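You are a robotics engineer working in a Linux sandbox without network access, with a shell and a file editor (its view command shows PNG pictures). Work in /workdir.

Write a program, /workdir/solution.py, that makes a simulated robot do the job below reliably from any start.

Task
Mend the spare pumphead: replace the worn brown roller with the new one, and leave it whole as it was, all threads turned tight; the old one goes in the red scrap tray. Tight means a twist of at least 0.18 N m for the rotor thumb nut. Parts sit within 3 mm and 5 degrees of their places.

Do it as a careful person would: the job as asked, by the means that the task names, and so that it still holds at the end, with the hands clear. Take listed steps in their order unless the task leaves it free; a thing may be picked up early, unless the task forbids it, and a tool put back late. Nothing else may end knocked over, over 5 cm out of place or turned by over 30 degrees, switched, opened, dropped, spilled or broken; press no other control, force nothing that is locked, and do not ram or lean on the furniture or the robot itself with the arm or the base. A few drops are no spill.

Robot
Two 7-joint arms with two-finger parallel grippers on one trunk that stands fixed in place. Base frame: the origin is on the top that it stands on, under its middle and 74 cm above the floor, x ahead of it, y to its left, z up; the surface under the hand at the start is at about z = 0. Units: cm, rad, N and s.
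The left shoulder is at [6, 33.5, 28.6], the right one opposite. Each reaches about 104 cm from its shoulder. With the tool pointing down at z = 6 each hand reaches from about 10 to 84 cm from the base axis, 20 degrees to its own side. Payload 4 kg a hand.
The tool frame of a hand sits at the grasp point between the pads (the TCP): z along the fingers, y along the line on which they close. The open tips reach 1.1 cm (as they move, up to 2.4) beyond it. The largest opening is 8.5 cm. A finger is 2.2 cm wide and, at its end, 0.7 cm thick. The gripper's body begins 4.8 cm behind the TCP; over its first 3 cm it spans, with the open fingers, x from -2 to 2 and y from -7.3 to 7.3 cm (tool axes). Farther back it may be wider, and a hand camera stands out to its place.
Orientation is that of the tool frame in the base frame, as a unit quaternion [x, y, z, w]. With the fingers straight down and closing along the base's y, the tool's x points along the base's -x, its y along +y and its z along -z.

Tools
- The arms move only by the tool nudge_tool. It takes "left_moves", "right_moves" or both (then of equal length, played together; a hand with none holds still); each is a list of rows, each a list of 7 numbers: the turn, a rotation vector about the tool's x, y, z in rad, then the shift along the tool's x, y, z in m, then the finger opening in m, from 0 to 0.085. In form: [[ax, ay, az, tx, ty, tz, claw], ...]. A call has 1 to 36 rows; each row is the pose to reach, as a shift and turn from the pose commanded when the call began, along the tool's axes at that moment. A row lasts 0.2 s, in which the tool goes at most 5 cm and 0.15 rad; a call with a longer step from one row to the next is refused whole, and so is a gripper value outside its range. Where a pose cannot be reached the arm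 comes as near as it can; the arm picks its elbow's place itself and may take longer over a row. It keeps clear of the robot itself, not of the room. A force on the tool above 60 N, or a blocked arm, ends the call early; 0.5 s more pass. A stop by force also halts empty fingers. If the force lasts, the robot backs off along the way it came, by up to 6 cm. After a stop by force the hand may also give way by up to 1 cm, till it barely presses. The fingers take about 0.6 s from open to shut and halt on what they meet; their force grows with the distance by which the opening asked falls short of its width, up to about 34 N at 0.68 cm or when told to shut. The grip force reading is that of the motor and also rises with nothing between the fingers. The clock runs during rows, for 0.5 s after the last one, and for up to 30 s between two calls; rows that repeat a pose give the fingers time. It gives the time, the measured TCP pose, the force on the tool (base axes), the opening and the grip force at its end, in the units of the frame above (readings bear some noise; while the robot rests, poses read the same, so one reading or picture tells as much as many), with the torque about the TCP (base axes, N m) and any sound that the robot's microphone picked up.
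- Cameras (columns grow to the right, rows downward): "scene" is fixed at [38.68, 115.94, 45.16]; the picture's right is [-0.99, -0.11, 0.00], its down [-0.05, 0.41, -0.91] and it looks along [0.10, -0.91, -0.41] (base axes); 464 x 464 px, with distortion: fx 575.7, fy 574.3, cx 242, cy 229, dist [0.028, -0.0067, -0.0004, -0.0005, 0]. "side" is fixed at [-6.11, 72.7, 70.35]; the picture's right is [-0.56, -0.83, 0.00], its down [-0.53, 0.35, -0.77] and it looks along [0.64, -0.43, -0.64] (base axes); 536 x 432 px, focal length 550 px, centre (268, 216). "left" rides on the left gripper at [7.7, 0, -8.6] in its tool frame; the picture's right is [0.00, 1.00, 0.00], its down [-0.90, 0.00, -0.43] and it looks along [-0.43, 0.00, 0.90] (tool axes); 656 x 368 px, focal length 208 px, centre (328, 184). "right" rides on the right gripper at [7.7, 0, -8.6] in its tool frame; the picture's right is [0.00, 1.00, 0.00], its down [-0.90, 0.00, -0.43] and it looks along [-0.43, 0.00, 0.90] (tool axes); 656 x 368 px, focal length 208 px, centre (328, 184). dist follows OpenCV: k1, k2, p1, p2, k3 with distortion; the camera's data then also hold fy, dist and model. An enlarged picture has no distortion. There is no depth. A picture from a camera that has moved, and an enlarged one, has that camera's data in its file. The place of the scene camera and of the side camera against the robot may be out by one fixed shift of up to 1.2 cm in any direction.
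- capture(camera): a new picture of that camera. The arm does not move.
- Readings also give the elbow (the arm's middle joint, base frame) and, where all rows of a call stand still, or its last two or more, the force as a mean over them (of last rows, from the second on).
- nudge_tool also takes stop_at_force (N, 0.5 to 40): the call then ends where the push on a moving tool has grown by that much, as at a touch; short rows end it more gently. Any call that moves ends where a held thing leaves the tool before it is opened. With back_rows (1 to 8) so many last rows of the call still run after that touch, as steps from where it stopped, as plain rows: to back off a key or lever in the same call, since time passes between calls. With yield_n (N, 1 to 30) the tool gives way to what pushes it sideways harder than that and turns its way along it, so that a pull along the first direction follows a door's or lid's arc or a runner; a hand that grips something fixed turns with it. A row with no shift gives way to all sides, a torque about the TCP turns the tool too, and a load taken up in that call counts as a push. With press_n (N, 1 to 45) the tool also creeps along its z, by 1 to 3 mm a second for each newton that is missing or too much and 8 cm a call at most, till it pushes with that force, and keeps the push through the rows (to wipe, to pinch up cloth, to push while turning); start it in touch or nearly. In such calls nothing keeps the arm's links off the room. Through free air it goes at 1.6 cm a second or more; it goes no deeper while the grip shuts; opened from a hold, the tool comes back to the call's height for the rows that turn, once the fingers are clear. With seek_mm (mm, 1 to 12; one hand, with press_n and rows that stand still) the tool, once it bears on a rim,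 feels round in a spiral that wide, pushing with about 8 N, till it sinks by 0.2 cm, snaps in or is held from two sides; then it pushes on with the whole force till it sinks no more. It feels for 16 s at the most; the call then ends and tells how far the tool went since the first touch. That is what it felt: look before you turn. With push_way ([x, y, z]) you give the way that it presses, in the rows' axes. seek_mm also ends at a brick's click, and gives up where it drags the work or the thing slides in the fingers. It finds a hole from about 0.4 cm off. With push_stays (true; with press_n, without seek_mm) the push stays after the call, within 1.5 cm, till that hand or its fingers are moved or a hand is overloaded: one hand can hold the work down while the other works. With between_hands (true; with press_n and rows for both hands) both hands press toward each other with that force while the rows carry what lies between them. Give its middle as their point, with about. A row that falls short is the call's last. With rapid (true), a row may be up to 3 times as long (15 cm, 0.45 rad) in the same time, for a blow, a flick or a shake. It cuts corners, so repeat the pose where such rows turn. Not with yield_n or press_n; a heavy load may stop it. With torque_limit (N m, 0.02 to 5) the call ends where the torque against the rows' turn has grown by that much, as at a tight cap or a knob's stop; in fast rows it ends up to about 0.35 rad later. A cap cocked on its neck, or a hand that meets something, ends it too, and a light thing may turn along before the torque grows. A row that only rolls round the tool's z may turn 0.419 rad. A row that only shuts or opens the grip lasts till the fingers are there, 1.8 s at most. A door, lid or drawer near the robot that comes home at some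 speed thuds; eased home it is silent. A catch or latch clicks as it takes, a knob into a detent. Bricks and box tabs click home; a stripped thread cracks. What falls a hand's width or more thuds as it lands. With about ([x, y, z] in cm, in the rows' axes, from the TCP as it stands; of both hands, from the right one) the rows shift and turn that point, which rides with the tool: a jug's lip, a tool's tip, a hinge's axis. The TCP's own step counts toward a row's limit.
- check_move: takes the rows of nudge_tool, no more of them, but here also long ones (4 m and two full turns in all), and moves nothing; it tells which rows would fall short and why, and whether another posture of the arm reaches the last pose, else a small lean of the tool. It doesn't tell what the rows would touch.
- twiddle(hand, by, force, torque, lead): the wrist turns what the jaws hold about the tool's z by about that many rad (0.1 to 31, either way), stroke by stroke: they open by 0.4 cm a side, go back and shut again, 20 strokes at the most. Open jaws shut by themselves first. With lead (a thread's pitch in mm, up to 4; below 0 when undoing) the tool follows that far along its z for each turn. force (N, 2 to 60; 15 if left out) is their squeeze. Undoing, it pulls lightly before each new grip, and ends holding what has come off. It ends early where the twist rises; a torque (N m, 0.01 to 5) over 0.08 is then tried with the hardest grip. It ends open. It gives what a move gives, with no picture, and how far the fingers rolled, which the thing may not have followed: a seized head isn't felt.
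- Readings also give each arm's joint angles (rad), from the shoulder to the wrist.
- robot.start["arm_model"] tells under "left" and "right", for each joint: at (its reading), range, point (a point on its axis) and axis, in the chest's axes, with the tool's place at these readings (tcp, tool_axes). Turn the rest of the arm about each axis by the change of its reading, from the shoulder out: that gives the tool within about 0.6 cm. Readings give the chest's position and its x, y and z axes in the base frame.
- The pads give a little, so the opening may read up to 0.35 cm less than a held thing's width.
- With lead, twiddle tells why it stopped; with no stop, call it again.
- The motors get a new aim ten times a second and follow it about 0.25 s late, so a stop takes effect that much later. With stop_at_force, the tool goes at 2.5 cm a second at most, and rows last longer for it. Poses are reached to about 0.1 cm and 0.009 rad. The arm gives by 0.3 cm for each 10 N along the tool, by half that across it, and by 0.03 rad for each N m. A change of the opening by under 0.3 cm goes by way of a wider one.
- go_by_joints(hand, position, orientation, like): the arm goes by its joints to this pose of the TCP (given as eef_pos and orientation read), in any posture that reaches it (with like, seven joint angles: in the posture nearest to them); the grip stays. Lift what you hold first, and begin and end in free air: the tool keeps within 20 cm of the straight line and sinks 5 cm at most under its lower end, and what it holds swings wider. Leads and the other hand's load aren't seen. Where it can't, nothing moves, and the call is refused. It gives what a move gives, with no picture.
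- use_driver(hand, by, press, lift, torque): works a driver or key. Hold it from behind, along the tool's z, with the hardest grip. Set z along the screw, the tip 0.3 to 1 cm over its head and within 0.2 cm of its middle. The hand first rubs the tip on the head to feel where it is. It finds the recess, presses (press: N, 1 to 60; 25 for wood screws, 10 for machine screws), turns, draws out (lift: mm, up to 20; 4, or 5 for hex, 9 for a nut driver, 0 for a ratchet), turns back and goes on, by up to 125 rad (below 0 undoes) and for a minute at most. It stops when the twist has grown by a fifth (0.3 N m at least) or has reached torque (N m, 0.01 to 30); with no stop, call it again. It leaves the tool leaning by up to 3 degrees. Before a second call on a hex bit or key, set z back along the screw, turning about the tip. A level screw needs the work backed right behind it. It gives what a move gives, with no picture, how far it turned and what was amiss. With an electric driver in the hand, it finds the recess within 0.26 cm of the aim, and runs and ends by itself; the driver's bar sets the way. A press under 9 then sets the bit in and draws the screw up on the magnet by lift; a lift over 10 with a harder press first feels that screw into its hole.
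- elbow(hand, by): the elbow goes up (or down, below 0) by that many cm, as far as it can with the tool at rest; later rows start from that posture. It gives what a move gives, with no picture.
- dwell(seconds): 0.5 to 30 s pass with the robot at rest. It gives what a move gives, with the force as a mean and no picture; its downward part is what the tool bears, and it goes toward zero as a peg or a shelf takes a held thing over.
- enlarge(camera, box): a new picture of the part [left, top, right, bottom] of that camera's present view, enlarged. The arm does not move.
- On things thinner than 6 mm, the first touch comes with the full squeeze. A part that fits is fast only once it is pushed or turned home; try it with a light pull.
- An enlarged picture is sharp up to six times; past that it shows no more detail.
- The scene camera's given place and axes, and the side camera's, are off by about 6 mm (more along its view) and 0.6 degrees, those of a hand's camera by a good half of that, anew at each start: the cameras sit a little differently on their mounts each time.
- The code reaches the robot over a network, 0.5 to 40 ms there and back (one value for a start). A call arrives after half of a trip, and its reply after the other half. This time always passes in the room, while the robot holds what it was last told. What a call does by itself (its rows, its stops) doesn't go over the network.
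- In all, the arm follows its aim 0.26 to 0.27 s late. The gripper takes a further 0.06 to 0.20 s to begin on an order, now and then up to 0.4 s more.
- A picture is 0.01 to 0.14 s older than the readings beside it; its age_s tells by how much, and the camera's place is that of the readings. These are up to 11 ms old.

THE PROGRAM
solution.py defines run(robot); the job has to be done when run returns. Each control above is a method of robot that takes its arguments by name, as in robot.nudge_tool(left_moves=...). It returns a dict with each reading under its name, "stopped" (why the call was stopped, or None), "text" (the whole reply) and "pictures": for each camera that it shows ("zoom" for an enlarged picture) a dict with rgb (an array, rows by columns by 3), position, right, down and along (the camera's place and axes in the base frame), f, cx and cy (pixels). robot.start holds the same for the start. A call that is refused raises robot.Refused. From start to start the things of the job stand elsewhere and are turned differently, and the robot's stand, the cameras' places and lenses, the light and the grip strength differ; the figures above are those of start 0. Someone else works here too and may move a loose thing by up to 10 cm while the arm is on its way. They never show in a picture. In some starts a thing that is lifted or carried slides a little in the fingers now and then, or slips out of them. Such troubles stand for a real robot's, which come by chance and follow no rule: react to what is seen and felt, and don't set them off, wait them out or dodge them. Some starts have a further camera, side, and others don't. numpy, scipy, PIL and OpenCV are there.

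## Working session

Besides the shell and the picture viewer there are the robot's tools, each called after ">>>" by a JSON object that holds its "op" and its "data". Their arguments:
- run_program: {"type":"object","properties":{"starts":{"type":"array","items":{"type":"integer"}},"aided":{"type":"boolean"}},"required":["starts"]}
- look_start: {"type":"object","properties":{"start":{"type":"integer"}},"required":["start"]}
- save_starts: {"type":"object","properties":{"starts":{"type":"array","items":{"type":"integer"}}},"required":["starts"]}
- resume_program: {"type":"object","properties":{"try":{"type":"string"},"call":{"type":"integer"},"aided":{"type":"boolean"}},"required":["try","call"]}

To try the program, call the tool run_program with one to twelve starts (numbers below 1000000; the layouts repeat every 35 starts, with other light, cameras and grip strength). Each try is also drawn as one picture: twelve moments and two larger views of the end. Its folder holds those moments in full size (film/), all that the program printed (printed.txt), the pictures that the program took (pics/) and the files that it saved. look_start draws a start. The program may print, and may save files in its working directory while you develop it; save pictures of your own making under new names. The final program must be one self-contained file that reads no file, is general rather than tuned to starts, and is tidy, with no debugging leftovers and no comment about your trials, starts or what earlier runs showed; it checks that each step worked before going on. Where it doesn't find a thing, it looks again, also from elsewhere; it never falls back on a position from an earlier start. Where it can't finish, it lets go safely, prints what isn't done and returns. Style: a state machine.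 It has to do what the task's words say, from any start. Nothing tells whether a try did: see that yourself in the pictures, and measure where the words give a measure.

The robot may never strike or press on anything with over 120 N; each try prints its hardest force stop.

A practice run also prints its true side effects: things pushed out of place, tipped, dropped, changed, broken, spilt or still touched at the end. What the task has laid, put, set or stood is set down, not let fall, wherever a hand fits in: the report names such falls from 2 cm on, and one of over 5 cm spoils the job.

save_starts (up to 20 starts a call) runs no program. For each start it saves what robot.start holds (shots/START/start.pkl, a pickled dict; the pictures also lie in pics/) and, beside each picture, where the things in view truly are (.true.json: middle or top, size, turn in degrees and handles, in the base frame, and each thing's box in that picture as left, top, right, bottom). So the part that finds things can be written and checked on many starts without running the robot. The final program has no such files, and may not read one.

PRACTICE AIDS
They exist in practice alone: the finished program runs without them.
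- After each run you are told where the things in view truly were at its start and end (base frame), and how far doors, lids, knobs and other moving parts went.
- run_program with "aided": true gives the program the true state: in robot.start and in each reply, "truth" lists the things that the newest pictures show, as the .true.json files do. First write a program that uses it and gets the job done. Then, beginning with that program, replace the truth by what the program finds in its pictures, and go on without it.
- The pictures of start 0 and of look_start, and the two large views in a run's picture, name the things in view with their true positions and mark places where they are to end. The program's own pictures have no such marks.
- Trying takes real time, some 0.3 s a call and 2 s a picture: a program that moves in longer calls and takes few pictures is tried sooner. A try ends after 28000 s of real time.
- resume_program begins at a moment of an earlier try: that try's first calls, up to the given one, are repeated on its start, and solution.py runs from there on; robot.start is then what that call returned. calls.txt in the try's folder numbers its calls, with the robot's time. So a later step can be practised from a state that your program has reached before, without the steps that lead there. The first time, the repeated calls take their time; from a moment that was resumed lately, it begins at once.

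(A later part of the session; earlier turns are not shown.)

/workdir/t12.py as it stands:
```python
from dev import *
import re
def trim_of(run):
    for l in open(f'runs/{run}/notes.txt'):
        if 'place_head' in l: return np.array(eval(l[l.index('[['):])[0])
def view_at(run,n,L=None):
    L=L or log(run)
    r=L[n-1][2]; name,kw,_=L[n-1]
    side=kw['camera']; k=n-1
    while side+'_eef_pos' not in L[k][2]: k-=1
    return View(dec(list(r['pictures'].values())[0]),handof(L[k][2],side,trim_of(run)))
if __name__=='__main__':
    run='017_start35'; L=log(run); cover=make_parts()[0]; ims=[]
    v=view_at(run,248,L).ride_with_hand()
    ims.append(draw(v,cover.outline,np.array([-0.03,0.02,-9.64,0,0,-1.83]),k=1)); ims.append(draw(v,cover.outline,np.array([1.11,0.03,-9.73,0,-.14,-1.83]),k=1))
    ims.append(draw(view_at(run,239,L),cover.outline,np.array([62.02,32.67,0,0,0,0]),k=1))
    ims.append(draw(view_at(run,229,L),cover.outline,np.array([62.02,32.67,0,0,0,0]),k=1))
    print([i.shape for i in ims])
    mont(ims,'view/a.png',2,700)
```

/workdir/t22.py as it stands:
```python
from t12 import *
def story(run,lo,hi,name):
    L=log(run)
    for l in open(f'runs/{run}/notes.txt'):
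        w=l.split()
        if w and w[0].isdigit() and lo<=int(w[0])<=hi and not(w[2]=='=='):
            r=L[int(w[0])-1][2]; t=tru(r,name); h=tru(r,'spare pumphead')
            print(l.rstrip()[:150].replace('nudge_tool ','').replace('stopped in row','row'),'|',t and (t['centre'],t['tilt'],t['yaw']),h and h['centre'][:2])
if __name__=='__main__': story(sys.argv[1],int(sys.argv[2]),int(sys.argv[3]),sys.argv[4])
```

```bash
cd /workdir; python t22.py 019_start63 37 80 'clear rotor cover' | cut -c1-170 | grep -v 'judge.*\] 0\.[0-2]' | head -14; echo; grep -n 'drill at' runs/019_start71/notes.txt; python t22.py 019_start71 380 450 'clear rotor cover' | cut -c1-170 | grep -v 'judge.*\] 0\.[0-2]' | tail -14; echo;  python t22.py 019_start69 100 400 'rotor disc' | cut -c1-190 | grep -v 'judge.*\] 0\.[0-5]\|head \|elbow' | tail -32
```

```text
  37   50.6   {'stop_at_force': 20} [38.92, -26.95, 14.69] F [-0.2, -0.5, -0.2] w 2.82 j7 0.22  pop | ([38.9, -27.0, 9.6], 0, 119.0) [38.9, -27.0]
  38   50.6    choose right [ 39.1  -47.03   9.89   2.86  -0.  ] polar [35.94  0.12] of 24 | ([38.9, -27.0, 9.6], 0, 119.0) [38.9, -27.0]
  38   50.6    drill at 7.76 | ([38.9, -27.0, 9.6], 0, 119.0) [38.9, -27.0]
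  39   54.7   {} [40.44, -40.33, 15.06] F [0.8, -1.2, -0.4] w 0.00 j7 0.34   DRILL: the held thing left the tool | ([39.0, -56.7, 4.6], 150, -145.0) [38.9, -27.0]
  39   54.7 !! Trouble('the right hand did not get to its place (DRILL: the held thing left the tool)') | ([39.0, -56.7, 4.6], 150, -145.0) [38.9, -27.0]
  53   67.9    judge cover [ 57.38 -44.99   5.14  -1.1   -1.13   0.15] 0.31 | ([39.0, -56.7, 4.6], 150, -145.0) [38.9, -27.0]
  60   77.9    head [-0.01  0.01  0.    0.    0.   -0.  ] | ([39.0, -56.7, 4.6], 150, -145.0) [38.9, -27.0]
  60   77.9    comb cover None mid None true [39.0, -56.7, 4.6] tilt 150 cpu 68.91 | ([39.0, -56.7, 4.6], 150, -145.0) [38.9, -27.0]
  74  126.3    judge cover [ 58.74 -44.42   5.14  -1.11  -1.15   0.15] 0.44 | ([39.0, -56.7, 4.6], 150, -145.0) [38.9, -27.0]

72: 120  324.8    drill at 7.11
101: 168  410.9    drill at 5.85
171: 260  522.0    drill at 9.34
270: 408  878.6    drill at 3.61
 398  868.4    choose left [49.48 39.01  9.7   2.24  0.  ] polar [43.9  -1.04] of 432 | ([49.4, 39.0, 4.6], 0, -172.0) [30.5, 34.2]
 400  871.0    judge cover [49.41 39.02  0.    0.    0.    0.15] 0.92 | ([49.4, 39.0, 4.6], 0, -172.0) [30.5, 34.2]
 403  873.0    judge cover [49.45 39.02 -0.    0.    0.    0.15] 0.94 | ([49.4, 39.0, 4.6], 0, -172.0) [30.5, 34.2]
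 408  878.6    choose left [30.59 34.26 12.75  2.24 -0.  ] polar [24.63 -0.95] of 24 | ([49.5, 39.1, 5.6], 0, -172.0) [30.5, 34.2]
 408  878.6    drill at 3.61 | ([49.5, 39.1, 5.6], 0, -172.0) [30.5, 34.2]
 409  883.1   {} [30.57, 34.38, 20.48] F [0.9, 0.3, -0.5] w 0.00 j7 0.95   DRILL: the held thing left the tool | ([53.4, 38.2, 4.6], 150, 135.0) [30.5, 34.2]
 409  883.1 !! Trouble('the left hand did not get to its place (DRILL: the held thing left the tool)') | ([53.4, 38.2, 4.6], 150, 135.0) [30.5, 34.2]
 425  898.6    judge cover [56.86 40.17  4.72  0.86 -1.38  0.15] 0.39 | ([53.4, 38.2, 4.6], 150, 135.0) [30.5, 34.2]
 433  909.9    head [-0.04 -0.01  0.    0.    0.   -0.01] | ([53.4, 38.2, 4.6], 150, 135.0) [30.5, 34.2]
 433  909.9    comb cover None mid None true [53.4, 38.2, 4.6] tilt 150 cpu 82.91 | ([53.4, 38.2, 4.6], 150, 135.0) [30.5, 34.2]
 438  942.6    judge cover [40.25 63.21  4.74  1.47  0.46  0.15] 0.44 | ([53.4, 38.2, 4.6], 150, 135.0) [30.5, 34.2]
 439  942.6    judge cover [42.99 64.2   5.14  1.47  0.46  0.15] 0.48 | ([53.4, 38.2, 4.6], 150, 135.0) [30.5, 34.2]
 443  955.0   elbow {'by': 15} [35.0, 4.97, 30.05] F [-0.2, 0.3, -0.4] w 8.55 j7 -0.12 | ([53.4, 38.2, 4.6], 150, 135.0) [30.5, 34.2]
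 450  959.0    judge cover [57.25 41.61  4.72  1.   -1.11  0.15] 0.45 | ([53.4, 38.2, 4.6], 150, 135.0) [30.5, 34.2]

 102  311.6   {'stop_at_force': 3} [46.09, -17.08, 2.71] F [0.3, 0.3, 0.7] w 2.20 j7 1.32   row 10 (right hand): touch | ([35.1, -8.4, 6.3], 0, 85.0) [35.1, -8.4]
 105  315.1    judge collar [ 46.03 -17.09   0.     0.     0.    -0.35] 0.97 | ([35.1, -8.4, 6.3], 0, 85.0) [35.1, -8.4]
 105  315.1    judge collar [ 45.48 -16.58   1.09   1.24   1.26  -0.35] 0.72 | ([35.1, -8.4, 6.3], 0, 85.0) [35.1, -8.4]
 109  317.7    judge disc [34.99 -8.34  6.1   0.    0.   -0.09] 0.93 | ([35.1, -8.4, 6.3], 0, 85.0) [35.1, -8.4]
 110  317.7    choose right [35.01 -8.36  8.1   5.15  0.  ] polar [38.07  1.3 ] of 6 | ([35.1, -8.4, 6.3], 0, 85.0) [35.1, -8.4]
 116  327.7    choose right [ 36.49 -41.02   2.29   4.1    0.  ] polar [31.55  1.22] of 24 | ([35.0, -8.5, 9.8], 1, 85.0) [35.1, -8.4]
 116  327.7    drill at 0.81 | ([35.0, -8.5, 9.8], 1, 85.0) [35.1, -8.4]
 117  331.2   {} [37.82, -14.64, 10.29] F [-0.2, -0.6, 0.1] w 0.00 j7 0.87   DRILL: the held thing left the tool | ([33.1, -8.2, 6.3], 56, 75.0) [35.1, -8.4]
 117  331.2 !! Trouble('the right hand did not get to its place (DRILL: the held thing left the tool)') | ([33.1, -8.2, 6.3], 56, 75.0) [35.1, -8.4]
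 138  356.5    comb disc None mid None true [33.1, -8.2, 6.3] tilt 56 cpu 51.61 | ([33.1, -8.2, 6.3], 56, 75.0) [35.1, -8.4]
 150  407.3 !! Trouble('the disc is nowhere to be seen') | ([33.1, -8.2, 6.3], 56, 75.0) [35.1, -8.4]
 169  437.1    comb disc None mid None true [33.1, -8.2, 6.3] tilt 56 cpu 67.65 | ([33.1, -8.2, 6.3], 56, 75.0) [35.1, -8.4]
 185  498.7    judge disc [ 53.01 -42.76   2.77  -1.17  -1.17   0.05] 0.75 | ([33.1, -8.2, 6.3], 56, 75.0) [35.1, -8.4]
 186  498.7    choose right [ 53.55 -43.29   3.84   2.36  -0.78] polar [48.67 -0.57] of 144 | ([33.1, -8.2, 6.3], 56, 75.0) [35.1, -8.4]
 200  515.5 !! Trouble('the disc is not in the fingers') | ([33.1, -8.2, 6.3], 56, 75.0) [35.1, -8.4]
 219  545.0    comb disc None mid None true [33.1, -8.2, 6.3] tilt 56 cpu 50.40 | ([33.1, -8.2, 6.3], 56, 75.0) [35.1, -8.4]
 227  584.3    judge disc [ 51.93 -43.77   2.79  -1.17  -1.18   0.96] 0.75 | ([33.1, -8.2, 6.3], 56, 75.0) [35.1, -8.4]
 228  584.3    choose right [ 52.47 -44.31   3.85   2.36  -0.78] polar [47.85 -0.54] of 144 | ([33.1, -8.2, 6.3], 56, 75.0) [35.1, -8.4]
 241  600.6 !! Trouble('the disc is not in the fingers') | ([33.1, -8.2, 6.3], 56, 75.0) [35.1, -8.4]
 262  633.0    comb disc None mid None true [33.1, -8.2, 6.3] tilt 56 cpu 45.80 | ([33.1, -8.2, 6.3], 56, 75.0) [35.1, -8.4]
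 270  672.4    judge disc [ 51.58 -43.32   2.78   1.04   1.06  -0.3 ] 0.75 | ([33.1, -8.2, 6.3], 56, 75.0) [35.1, -8.4]
 271  672.4    choose right [ 52.54 -44.27   3.85   2.36  -0.78] polar [47.91 -0.54] of 144 | ([33.1, -8.2, 6.3], 56, 75.0) [35.1, -8.4]
 284  689.1 !! Trouble('the disc is not in the fingers') | ([33.1, -8.2, 6.3], 56, 75.0) [35.1, -8.4]
 303  718.9    comb disc None mid None true [33.1, -8.2, 6.3] tilt 56 cpu 59.13 | ([33.1, -8.2, 6.3], 56, 75.0) [35.1, -8.4]
 311  759.8    judge disc [ 51.81 -43.06   2.79   1.04   1.05   0.32] 0.75 | ([33.1, -8.2, 6.3], 56, 75.0) [35.1, -8.4]
```

```bash
cd /workdir; ls; cat mk.sh; wc -l src/*; ls runs | tail -5
```

```text
__pycache__
base_dev.py
dev.py
lib_dev.py
mk.sh
mont.py
old
pics
runs
sheet.py
shots
solution.py
src
start0
t1.py
t10.py
t11.py
t12.py
t13.py
t14.py
t15.py
t16.py
t17.py
t18.py
t19.py
t2.py
t20.py
t21.py
t22.py
t23.py
t24.py
t25.py
t26.py
t27.py
t28.py
t29.py
t3.py
t30.py
t31.py
t4.py
t5.py
t6.py
t7.py
t8.py
t9.py
topdown.py
view
#!/bin/bash
# mk.sh dev [drill chance] [seed] [nutless] | final
cd /workdir
if [ "$1" = final ]; then cat src/[a-h]_*.py > solution.py; else cat src/[a-h]_*.py src/z_dev.py | sed "s/__DRILL__/${2:-0}/; s/__SEED__/${3:-0}/; s/__NUTLESS__/${4:-0}/" > solution.py; fi
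python -m py_compile solution.py && wc -l solution.py; python -m pyflakes solution.py 2>/dev/null
  122 src/a_geom.py
  119 src/b_view.py
  143 src/c_fit.py
  150 src/d_things.py
  233 src/e_hand.py
  200 src/f_scene.py
  631 src/g_job.py
   99 src/z_dev.py
 1697 total
019_start68
019_start69
019_start70
019_start71
020_start67
```

```bash
cd /workdir; cat src/g_job.py
```

```text
# ---------------------------------------------------------------- the job

TIGHT = 0.26        # N m, with a margin over the 0.18 that is asked for
APPROACH = 3.0      # how far over its goal a hand stops to look and to slow down
LOOK = 25.0         # the TCP's height for looking round
MAX_PITCH = 0.78
MAX_SETBACKS = 12   # in one step
YAWS = np.arange(24) * np.pi / 12
ASIDE, SCRAP, MOUNT = "set aside", "put in the scrap tray", "mounted"


class Job:
    """The state machine: each state is a method that gives the next one."""

    def __init__(self, robot):
        self.robot = robot
        self.hands = [Hand(robot, side) for side in ("left", "right")]
        self.bench = b = Bench(self.hands)
        self.main = self.hand = self.hands[0]       # the hand that does the job, and the one in use
        self.steps = [(part, ASIDE) for part in (b.cover, b.nut, b.collar, b.disc)] + [(b.worn, SCRAP)]
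        self.steps += [(part, MOUNT) for part in (b.new, b.disc, b.collar, b.nut, b.cover)]
        self.hold = None                            # the held part's pose in the hand's frame
        self.setbacks = 0
        self.failed_yaws = []                       # the hand's yaws at which this step has gone wrong

    @property
    def part(self):
        return self.steps[0][0]

    @property
    def goal(self):
        return self.steps[0][1]

    @property
    def placer(self):
        """The hand that is to put the part where this step wants it."""
        if self.goal == ASIDE:
            return self.hand
        if self.goal == SCRAP and not 21 < apart(self.bench.scrap, self.main.shoulder) < 71:
            return min(self.hands, key=lambda hand: abs(apart(self.bench.scrap, hand.shoulder) - 46))
        return self.main

    def run(self):
        state = self.survey
        while state and self.setbacks < MAX_SETBACKS:
            try:
                state = state()
            except (Trouble, self.robot.Refused) as trouble:
                print(f"{state.__name__}: {trouble}")
                self.setbacks += 1
                state = self.recover
        if state:
            self.give_up()

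    # ---- looking round

    def use(self, hand):
        for other in self.hands:
            if other is not hand:
                other.park()
        self.hand = hand

    def tour(self, stops):
        """Visits these stops (hand, stance), and gives the hand and its view at each."""
        for hand, stance in stops:
            self.use(hand)
            hand.gap = 8.5 if self.hold is None else hand.gap
            if hand.can_reach(stance):
                hand.travel(stance)
                yield hand, self.bench.overview(hand, self.held_posts())

    def views_near(self, xy):
        return self.tour([(self.hand, self.hand.over(xy, LOOK, twist)) for twist in (None, 1.6, -1.6)])

    def views_all_over(self):
        chart, stops = self.bench.chart, []
        inland = chart.grid[::50, ::50][(chart.room(chart.top)[::50, ::50] > 12) & (chart.grid[::50, ::50, 0] > 15)]
        for hand in [self.hand] + [hand for hand in self.hands if hand is not self.hand and self.hold is None]:
            stops += [(hand, hand.lookout)]
            stops += [(hand, hand.over(xy, 30.0, 0.0)) for xy in inland if 20 < apart(xy, hand.shoulder) < 60]
        return self.tour(stops)

    def look_for(self, name, spot, views):
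        """Gives what spot finds in one of these views, or else anywhere on the table."""
        found = first_found(spot(*seen) for source in (views, self.views_all_over()) for seen in source)
        if found is None:
            self.setbacks += 3
            raise Trouble(f"the {name} is nowhere to be seen")
        return found

    def find_tray(self):
        bench = self.bench
        bench.scrap = self.look_for("scrap tray", bench.spot_tray, self.views_near(bench.scrap))

    def check_head(self):
        """Looks whether the pumphead is still where it was, and finds it anew if not."""
        bench = self.bench
        pose = bench.see_head(self.hand, [bench.head], 0.5, self.held_posts())
        if pose is None:
            bench.place_head(self.look_for("pumphead", bench.spot_head, self.views_near(bench.head)))
            raise Trouble("the pumphead was not seen in its place")
        if apart(pose, bench.head) > (0.2 if self.setbacks else 0.35) or abs(pose[5] - bench.head[5]) > 0.04:
            bench.place_head(pose)

    def seen_seated(self):
        """Whether the part is seen in its place on the pumphead."""
        part, seat = self.part, self.bench.seat_of(self.part)
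        views = [self.hand.look_at(part.middle(seat), part.girth + 2.5)]
        pose, score = self.bench.judge(views, part, search(views, part.outline, [seat], 0.3), [0.1, 0.1, 0.5, 0, 0])
        return score > 0.4 and np.linalg.norm(pose[:3] - seat[:3]) < 0.35

    # ---- choosing stances

    def choose(self, options):
        """Of options (cost, hand, stance), the stance that is cheap, has room round it and is in reach."""
        balls = hand_balls(2 * self.part.radius + ROOM)
        posts, ranked = self.bench.obstacles(but=self.part) + self.bench.robot_posts(), []
        for cost, hand, stance in options:
            stance = hand.unwound(stance)
            if hand.spans(stance):
                twist = hand.polar(stance)[3]
                cost += 2 * max(abs(twist) - 1.9, 0) + 0.2 * abs(twist - hand.twist) + crowding(stance, balls, posts)
                cost += sum(5 * np.exp(-(wrap(stance[3] - yaw) / 0.6) ** 2) for yaw in self.failed_yaws)
                ranked.append((cost, hand, stance))
        ranked.sort(key=lambda option: option[0])
        for hand in dict.fromkeys(option[1] for option in ranked):
            self.use(hand)
            for stance in [option[2] for option in ranked if option[1] is hand][:30]:
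                if hand.can_reach(stance):
                    return stance
        raise Trouble(f"the hand finds no way to the place of the {self.part.name}")

    def grip_stance(self, yaw, pitch):
        """The stance that takes the part by its drum, as deep as the things round it allow."""
        part, axes = self.part, hand_axes(yaw, pitch)
        axis = axes_of(part.pose)[:, 2]
        back = part.grip - (part.low + part.high) / 2 - 0.3 * (tilt_of(part.pose) > LEANING)
        off_foot = 0.8 * abs(axis @ axes[:, 0]) * (part.foot > part.radius)
        stance = np.array([*(part.middle(part.pose) + back * axes[:, 2] + off_foot * axis), yaw, pitch])
        if not part.mounted:
            balls = np.vstack([hand_balls(part.width(axis @ axes) + room) for room in (0.0, ROOM)])
            stance[2] = max(stance[2], lowest(stance, balls, self.bench.solids(but=part)) + 0.1 + 0.4 * abs(pitch))
        return stance

    def mounted_grips(self):
        """The grips (cost, stance) for taking the part off the pumphead."""
        bench, part = self.bench, self.part
        if part in (bench.worn, bench.new):
            ways = [(0.0, np.pi), (0.5, 0.0)]
        else:
            ways = [(0.0, yaw) for yaw in YAWS[::4 if part.holes else 1]]
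        return [(cost, self.grip_stance(part.pose[5] + yaw, 0.0)) for cost, yaw in ways]

    def loose_grips(self):
        """The grips (cost, stance) for a part however it rests; those cost least that let it be stood up."""
        part, grips = self.part, []
        axis, upright = axes_of(part.pose)[:, 2], tilt_of(part.pose) < 0.05
        yaws = part.pose[5] + YAWS[::4 if part.holes else 1] if upright else bearing(axis) + YAWS
        for yaw in yaws:
            for pitch in (0.0, 0.2, -0.2, 0.4, -0.4, 0.6, -0.6, MAX_PITCH, -MAX_PITCH):
                axes = hand_axes(yaw, pitch)
                x, y, z = held = axis @ axes
                by_ends = abs(y) > 0.95
                skew = 0.0 if by_ends else abs(y) * (part.radius + ROOM / 2)
                if skew > 0.45 or part.width(held) + ROOM > 8.5:
                    continue
                stance = self.grip_stance(yaw, pitch)
                bite = tip_reach(part.width(held)) - (stance[:3] - part.middle(part.pose)) @ axes[:, 2]
                bite += part.radius / 2 if by_ends else abs(z) * (part.high - part.low) / 2
                lean = np.pi if by_ends else np.arctan2(abs(x), abs(z) if part.even else z)
                if bite > 0.0:
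                    cost = 5 * (lean > 0.06) + 8 * max(lean - MAX_PITCH, 0) + 3 * abs(pitch)
                    grips.append((cost + 8 * max(0.8 - bite, 0) + 6 * skew, stance))
        return grips

    def carry_stance(self, foot, yaw):
        """The stance with this yaw that stands the held part as upright as it can, with its foot at a place."""
        pitch = float(np.clip(-self.hold[4], -MAX_PITCH, MAX_PITCH))
        return np.array([*(foot - hand_axes(yaw, pitch) @ self.hold[:3]), yaw, pitch])

    def mount_yaws(self, seat):
        """The hand's yaws for mounting the held part, each with a cost."""
        bench, part = self.bench, self.part
        as_it_was = seat[5] - self.hold[5]
        if part is bench.new:
            return [(0.0, seat[5] + np.pi), (0.5, seat[5])]
        if part is bench.disc:
            return [(4.0 * abs(k), as_it_was + k * THIRD) for k in (-1, 0, 1)]
        if part is bench.nut:
            return [(2 * (MAX_TWIST - twist), self.hand.over(seat, TRAVEL, twist)[3]) for twist in (2.4, 2.0, 1.5)]
        return [(6.0 * abs(wrap(yaw)), as_it_was + yaw) for yaw in YAWS]

    # ---- holding a part

    def take_hold(self):
        """Notes how the part sits in the fingers, which centre it and square it up."""
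        hand, part = self.hand, self.part
        axes = hand.axes.T @ axes_of(part.pose)
        if part.even and axes[2, 2] < 0:
            axes = axes * [1, -1, -1]
        self.hold = pose_from(np.zeros(3), axes)
        if abs(axes[1, 2]) < 0.7:
            self.hold[3] = 0.0
        self.hold[:3] = (part.middle(part.pose) - hand.place) @ hand.axes * [1, 0, 1] - part.middle(self.hold)

    def holding(self):
        if self.hold is None or self.hand.gap > 0:
            return False
        return abs(self.hand.opening - self.part.width(axes_of(self.hold)[:, 2])) < 0.45

    def expect_hold(self):
        if not self.holding():
            raise Trouble(f"the {self.part.name} is not in the fingers")

    def held_pose(self):
        return pose_from(self.hand.place + self.hand.axes @ self.hold[:3], self.hand.axes @ axes_of(self.hold))

    def held_posts(self):
        return [] if self.hold is None else widened(self.part.posts(self.held_pose())[-1:], 0.3)

    def held_balls(self):
        shell = placed(self.part.shell(), self.hold)
        return np.vstack([hand_balls(self.hand.opening), np.column_stack([shell, np.zeros(len(shell))])])

    def check_hold(self):
        """Looks how the part sits in the fingers: as it was taken, or slid, or slid and tipped."""
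        part, hold, best_score = self.part, self.hold, 0.5
        views = [self.hand.look_at(part.middle(self.held_pose()), part.girth + 2.2).ride_with_hand()]
        for slide, tip in ((0.0, 0.0), (0.8, 0.0), (0.8, 0.45)):
            trials = []
            for pitch in np.arange(-tip, tip + 0.01, 0.15):
                trial = pose_from(hold[:3], turn([0, pitch, 0]) @ axes_of(hold))
                trial[:3] += part.middle(hold) - part.middle(trial)
                trials += [trial - [0, 0, drop, 0, 0, 0] for drop in np.arange(0, slide + 0.01, 0.4)]
            start = search(views, part.outline, trials, max(slide, 0.2))
            pose, score = self.bench.judge(views, part, start, [0.6, 0.2, 0.03 + slide, 0, 0.005 + tip / 2])
            if score > best_score:
                self.hold, best_score = pose, score + 0.08

    def glide(self, stance):
        """Carries the part to over a stance, keeping low all the way, so that it has never far to fall."""
        hand, balls, posts = self.hand, self.held_balls(), self.bench.obstacles(but=self.part)
        way = np.array([hand.stance, *hand.way([raised(stance, hand.stance[2] - stance[2])], 2.4)])
        least = [max(lowest(step, balls, posts, 1.5) + 1.2, lowest(step, balls, []) + 3.2) for step in way]
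        steps_apart = np.abs(np.arange(len(way)) - np.arange(len(way))[:, None])
        way[:, 2] = (least - 2.5 * np.maximum(steps_apart - 1, 0)).max(1)
        hand.raise_elbow()
        hand.go(*way, pace=3.6)
        hand.raise_elbow()

    def let_go(self):
        hand = self.hand
        self.part.pose, self.hold = self.held_pose(), None
        hand.set_fingers(hand.opening + ROOM)
        hand.feel(APPROACH + 1.0, 0.5, 10)

    def hover(self, xy):
        """Carries the part over a place, with the hand turned so that it has room below."""
        hand = self.hand
        self.glide(self.choose([(0.0, hand, self.carry_stance(at(xy, 0.2), hand.stance[3] + yaw)) for yaw in YAWS]))

    def set_down(self):
        """Lowers the part till it touches, and lets go."""
        hand, part, chart = self.hand, self.part, self.bench.chart
        ground = lowest(hand.stance, self.held_balls(), self.bench.solids(but=part))
        touched = hand.feel(ground + 0.9 - hand.place[2], 0.5, 4) or hand.feel(-1.9, 0.12, 3)
        self.expect_hold()
        if not touched or hand.place[2] > ground + 1.2:
            chart.bare &= chart.distances(self.held_pose()) > 3
            raise Trouble(f"the {part.name} did not touch down where the surface should be")
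        self.let_go()

    # ---- states: getting ready

    def survey(self):
        """Finds the pumphead and the scrap tray from high up, and picks the arm that reaches them best."""
        bench = self.bench
        for hand in self.hands:
            hand.travel(hand.lookout)
        views = [(hand, bench.overview(hand)) for hand in self.hands]
        bench.head = self.look_for("pumphead", bench.spot_head, views)
        bench.scrap = self.look_for("scrap tray", bench.spot_tray, views)
        for part in (bench.cover, bench.nut, bench.collar, bench.disc):
            bench.set_mounted(part, pose_at((0, 0), part.seat))

        def strain(hand):
            head, tray = (apart(xy, hand.shoulder) for xy in (bench.head, bench.scrap))
            return 0.02 * abs(head - 45) + sum(weight * (max(27 - d, 0) + 2 * max(d - 66, 0))
                                               for weight, d in ((5, head), (2, tray)))

        self.main = min(self.hands, key=strain)
        return self.calibrate

    def calibrate(self):
        """Looks at the pumphead from several sides, which tells its place and how the camera sits."""
        bench, hand = self.bench, self.main
        self.use(hand)
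        side, views, poses = np.sign(hand.twist) or 1.0, [], []
        for z, twist in ((27, 2.0), (27, 0.0), (27, -2.0), (17, -2.0), (17, 0.0)):
            hand.travel(hand.over(bench.head, z, side * twist))
            if z > LOOK:
                bench.spares = first_found([bench.spares, bench.spot_tray(hand, bench.overview(hand), GREEN)])
            view = hand.look_at(bench.head[:3] + 4 * UP, 9.5)
< truncated 1 character >           trials = [bench.head + [0, 0, dz, 0, 0, a] for dz in np.linspace(-1.5, 1.5, 6) for a in (-0.06, 0, 0.06)]
            pose = search([view], whole_outline, trials, 2.5)
            pose, share = fit([view], whole_outline, pose, [1, 1, 1, 0.01, 0.01, 0.1], slack=0.4)
            if share > 0.5:
                views.append(view)
                poses.append(pose)
        if len(views) < 4 or max(apart(pose, poses[0]) for pose in poses) > 2.5:
            raise Trouble("the pumphead is not seen where it was")
        head, trim = fit_mount(views, whole_outline, poses)
        if min(fit([view], whole_outline, head, [0.05, 0.05, 0, 0, 0, 0], slack=0.08)[1] for view in views) < 0.5:
            raise Trouble("the views of the pumphead do not agree")
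        hand.trim = trim
        bench.place_head(head)
        self.find_tray()
        bench.new.pose = self.look_for("new roller", partial(bench.spot_part, part=bench.new), self.views_near(head))
        hand.calibrated = True
        return self.next_step

    def next_step(self):
        if not self.steps:
            return self.finish
        if self.part.pose is None:
            return self.find_worn
        return self.reach_mounted if self.part.mounted else self.reach_loose

    def step_done(self):
        print(f"{self.part.name}: {self.goal}")
        self.steps.pop(0)
        self.setbacks, self.failed_yaws = 0, []
        return self.next_step

    def find_worn(self):
        """Tells by its colour on which pin the worn roller sits."""
        bench, hand = self.bench, self.main
        self.use(hand)
        hand.travel(hand.over(bench.head, TRAVEL, 1.5 * (-1) ** self.setbacks if self.setbacks else None))
        views = [hand.look_at(bench.head[:3] + 5 * UP, 5.0)]
        top = circle(0.7, bench.worn.high)[:, :3]
        brown = [bench.share_of(BROWN, views, placed(placed(top, home), bench.head)) for home in bench.pins]
        if max(brown) < np.median(brown) + 0.25:
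            raise Trouble("no roller looks brown")
        bench.new.home = bench.pins[np.argmax(brown)]
        bench.set_mounted(bench.worn, bench.new.home)
        return self.next_step

    def find_pins(self):
        """Measures how the disc's holes, and so the pins, are turned."""
        bench, disc = self.bench, self.bench.disc
        views = [self.hand.look_at(disc.middle(disc.pose), 4.5)]
        pose, score = bench.judge(views, disc, disc.pose, [0.2, 0.2, 0.1, 0, 0])
        if score < 0.55:
            self.hand.travel(self.hand.over(bench.head, TRAVEL, 1.5 * (-1) ** self.setbacks))
            raise Trouble("the disc's holes are not to be made out")
        yaw = pose[5] - bench.head[5]
        bench.set_mounted(disc, pose_at((0, 0), disc.seat, yaw))
        bench.pins = [pose_at(PIN_CIRCLE * heading(a), bench.worn.seat, a) for a in yaw + THIRD * np.arange(3)]

    # ---- states: taking a part

    def reach_mounted(self):
        """Brings the open fingers over a part that sits on the pumphead, and takes it."""
        bench, part, hand = self.bench, self.part, self.main
        self.use(hand)
        hand.gap = 2 * part.radius + ROOM
        hand.travel(hand.over(bench.head, TRAVEL))
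        self.check_head()
        bench.overview(hand)
        if part is bench.disc and not bench.pins:
            self.find_pins()
        stance = self.choose([(cost, hand, stance) for cost, stance in self.mounted_grips()])
        hand.travel(stance)
        hand.settle(raised(stance, APPROACH + 1.0))
        part.mounted = False
        return self.unscrew if part is bench.nut else self.grip(stance)

    def reach_loose(self):
        """Brings a hand over a loose part, looking twice on the way down, and takes it."""
        bench, part = self.bench, self.part
        stance = self.choose([(cost + 7 * (hand is not self.placer), hand, stance)
                              for cost, stance in self.loose_grips() for hand in self.hands])
        hand = self.hand
        width = part.width(axes_of(part.pose)[:, 2] @ hand_axes(*stance[3:]))
        hand.gap = min(width + ROOM + 1.0 * (not hand.calibrated), 8.5)
        hand.travel(raised(stance, APPROACH))
        for reach in (2.0, 1.0):
            pose = part.pose if bench.by_head(part, part.pose) else bench.see_part(hand, part, [[part.pose]], reach)
            if pose is None and not self.setbacks:
                return self.hunt
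            part.pose = first_found([pose, part.pose])
            stance = self.grip_stance(*stance[3:])
            hand.settle(raised(stance, APPROACH))
        return self.grip(stance)

    def grip(self, stance):
        """Goes down to a stance and shuts the fingers; round a thin part that leans, as deep as they go."""
        hand, part = self.hand, self.part
        self.failed_yaws.append(stance[3])
        touched = hand.feel(stance[2] - hand.place[2], 0.4, 6)
        if touched and hand.place[2] > stance[2] + 0.5:
            raise Trouble(f"the fingers met something over the {part.name}")
        if not touched and part.high < 1.0 and tilt_of(part.pose) > LEANING:
            hand.set_fingers(hand.gap - ROOM / 2)
            hand.feel(-0.6, 0.08, 3)
        hand.set_fingers(0.0)
        self.take_hold()
        self.expect_hold()
        self.failed_yaws.pop()
        return self.lift

    def turn_nut(self, way, torque):
        """One spell of turning the nut, begun with the open fingers upright and centred on the shaft."""
        hand, nut = self.hand, self.bench.nut
        z = np.clip(hand.place[2], nut.seat + nut.grip - 0.1, nut.entry + nut.grip - 0.3)
        stance = hand.over(self.bench.head, z, 1.2 * way)
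        stance[:2] = self.bench.head[:2]
        hand.settle(stance)
        return hand.twiddle(by=31 * way, lead=1.0 * way, force=25, torque=torque)

    def unscrew(self):
        hand, nut = self.hand, self.bench.nut
        hand.feel(nut.seat + nut.grip - hand.place[2], 0.4, 6)
        for _ in range(6):
            stopped = self.turn_nut(-1, 0.6)
            if hand.gap == 0:
                nut.pose = pose_at(self.bench.head, hand.place[2] - nut.grip)
                self.take_hold()
                self.expect_hold()
                return self.lift
            if stopped:
                raise Trouble(f"the nut does not come off ({stopped})")
        raise Trouble("the nut does not come off")

    def lift(self):
        """Draws the part straight up, off whatever it sits on, as long as it comes freely."""
        bench, part, pose = self.bench, self.part, self.held_pose()
        rise = max(part.entry + 1.0 - pose[2], 1.0) if apart(pose, bench.head) < 3.0 else 1.0
        stuck = self.hand.feel(rise, 0.4, 20)
        self.expect_hold()
        if stuck:
            self.let_go()
            if part is bench.nut:
                bench.set_mounted(part)
            raise Trouble(f"the {part.name} is stuck")
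        if self.hand is not self.placer:
            return self.set_aside
        return {ASIDE: self.set_aside, SCRAP: self.scrap, MOUNT: self.bring}[self.goal]

    # ---- states: putting a part

    def set_aside(self):
        """Stands the part on the table, to stay there for a while or to be gripped anew."""
        self.hover(self.bench.free_spot(self.part, {self.hand, self.placer, self.main}))
        self.set_down()
        return self.inspect

    def scrap(self):
        bench = self.bench
        self.hover(bench.scrap)
        if bench.red_round(self.hand, self.held_pose(), 3.0, self.held_posts()) < 0.8:
            self.find_tray()
            raise Trouble("the scrap tray is not under the roller")
        self.set_down()
        return self.inspect

    def inspect(self):
        """Looks how the part that was let go has come to rest."""
        bench, part = self.bench, self.part
        pose = bench.see_part(self.hand, part, bench.resting_poses(part, part.middle(part.pose)), 1.5)
        if pose is None:
            return self.hunt
        part.pose = pose
        return self.found

    def found(self):
        """The part has been seen at rest: that may be all that the step asks for."""
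        bench, part, pose = self.bench, self.part, self.part.pose
        if part.home is not None and bench.is_seated(part, pose):
            bench.set_mounted(part)
            done = self.goal == MOUNT and part.even
        elif self.goal == SCRAP:
            done = bench.red_round(self.hand, part.middle(pose), 2.0, widened(part.posts(pose), 0.2)) > 0.75
        else:
            done = self.goal == ASIDE and tilt_of(pose) < LEANING and pose[2] < 0.25 and not bench.by_head(part, pose)
        self.setbacks += not done
        return self.step_done if done else self.next_step

    def bring(self):
        """Carries the part over its place on the pumphead, and lowers it to just short of touching."""
        bench, part, hand = self.bench, self.part, self.hand
        most_tilt = 0.06 if self.setbacks < 6 else 0.3
        if tilt_of(self.hold) > most_tilt:
            return self.set_aside
        seat = bench.seat_of(part)
        stance = self.choose([(cost, hand, self.carry_stance(seat[:3], yaw)) for cost, yaw in self.mount_yaws(seat)])
        self.glide(stance)
        self.check_head()
        self.check_hold()
        if tilt_of(self.hold) > most_tilt:
            return self.set_aside
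        seat, yaw = bench.seat_of(part), stance[3]
        if part.holes:
            yaw += wrap(seat[5] - self.hold[5] - yaw, THIRD)
        ready = self.carry_stance(at(seat, part.entry + 0.5), yaw)
        hand.go(raised(ready, hand.place[2] - ready[2]))
        self.failed_yaws.append(yaw)
        touched = hand.feel(ready[2] - hand.place[2], 0.5, 4)
        self.expect_hold()
        if touched:
            raise Trouble(f"the {part.name} met something on its way down")
        hand.settle(ready)
        return self.start_thread if part is bench.nut else self.push_home

    def push_home(self):
        """Lowers the part onto its pin, shaft or rim, feeling for it where it does not go on at once."""
        bench, part, hand = self.bench, self.part, self.hand

        def is_home(slack):
            self.expect_hold()
            return "snap" in hand.sounds if part is bench.cover else self.held_pose()[2] < part.seat + slack

        hand.sounds = ""
        hand.feel(part.seat - part.entry - 0.9, 0.12, 3)
        for width_mm in (3, 5):
            if not is_home(0.22):
                hand.seek(width_mm, 15 if part is bench.cover else 8)
        if not is_home(0.3 + 0.1 * self.setbacks) or apart(self.held_pose(), bench.seat_of(part)) > 0.8:
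            raise Trouble(f"the {part.name} does not go home")
        self.let_go()
        if not self.seen_seated():
            return self.hunt
        bench.set_mounted(part)
        return self.step_done

    def start_thread(self):
        """Turns the nut on the shaft under a light push, and pulls to feel whether the thread has caught."""
        hand, nut = self.hand, self.bench.nut
        touched = hand.feel(-1.2, 0.12, 3)
        self.expect_hold()
        if not touched:
            raise Trouble("the nut missed the shaft")
        place, axes = hand.aim
        middle = self.held_pose()[:3]
        turns = [turn(-a * UP) for a in np.linspace(0, hand.twist + MAX_TWIST, 37)[1:]]
        hand.play([(middle + t @ (place - middle), t @ axes) for t in turns], press_n=4, torque_limit=0.15)
        caught = hand.feel(0.45, 0.05, 4)
        self.expect_hold()
        if not caught:
            raise Trouble("the nut's thread has not caught")
        self.hold = None
        hand.set_fingers(hand.opening + ROOM)
        self.bench.set_mounted(nut)
        return self.tighten

    def tighten(self):
        for _ in range(6):
            stopped = self.turn_nut(1, TIGHT)
            if "torque asked" in stopped:
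                self.hand.feel(APPROACH + 1.0, 0.5, 10)
                if not self.seen_seated():
                    raise Trouble("the nut is tight but not down on the collar")
                return self.step_done
            if stopped:
                raise Trouble(f"the nut does not turn on ({stopped})")
        raise Trouble("the nut does not get tight")

    # ---- states: when things are not as they should be, and the end

    def recover(self):
        """Goes on from what the fingers hold, or backs off upward and looks for the part."""
        hand, part = self.hand, self.part
        if not self.main.calibrated:
            return self.survey
        hand.set_fingers(hand.gap)
        if self.holding():
            return self.lift
        if self.hold is not None:
            part.pose, self.hold = self.held_pose(), None
        if hand.gap == 0 and hand.opening > 0.3:
            hand.set_fingers(hand.opening + ROOM)
        if hand.place[2] < TRAVEL - 1:
            hand.feel(TRAVEL - hand.place[2], 0.5, 20)
        return self.next_step if part.mounted or part.pose is None else self.hunt

    def hunt(self):
        """Looks for a part that is not where it should be: round its last place first, then everywhere."""
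        bench, part = self.bench, self.part
        spot = partial(bench.spot_part, part=part)
        pose = first_found(spot(*seen) for seen in self.views_near(part.pose))
        if pose is None or bench.by_head(part, pose):
            near = first_found([pose, part.pose])
            pose = first_found([self.comb(bench.head if bench.by_head(part, near, 14.0) else near), pose])
        part.pose = self.look_for(part.name, spot, []) if pose is None else pose
        return self.found

    def comb(self, centre):
        """Looks from three sides for the part among the things round a place."""
        hand, part, views = self.hand, self.part, []
        z, side = max(18.0, 15.0 + part.high), np.sign(hand.twist) or 1.0
        for twist in (2.0, 0.0, -2.0):
            hand.travel(hand.over(centre, z, side * twist))
            views.append(hand.look_at(at(centre, 3.0), 10.5 + part.girth))
        if apart(centre, self.bench.head) < 1.0:
            self.check_head()
        return self.bench.comb(views, part, centre)

    def finish(self):
        print("The pumphead is mended.")
        with suppress(Trouble, self.robot.Refused):
            self.hand.travel(self.hand.lookout)

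    def give_up(self):
        """Says what is left to do, sets down what is held, and takes the hand away."""
        hand = self.hand
        for part, goal in self.steps:
            print(f"Not done: the {part.name} is not {goal}.")
        with suppress(Trouble, self.robot.Refused):
            if self.holding():
                hand.feel(APPROACH, 0.5, 20)
                self.hover(self.bench.free_spot(self.part, [hand]))
        with suppress(Trouble, self.robot.Refused):
            if self.holding():
                hand.feel(-hand.place[2], 0.5, 4)
            hand.set_fingers(hand.opening + ROOM)
            hand.travel(hand.lookout)


def run(robot):
    Job(robot).run()
```

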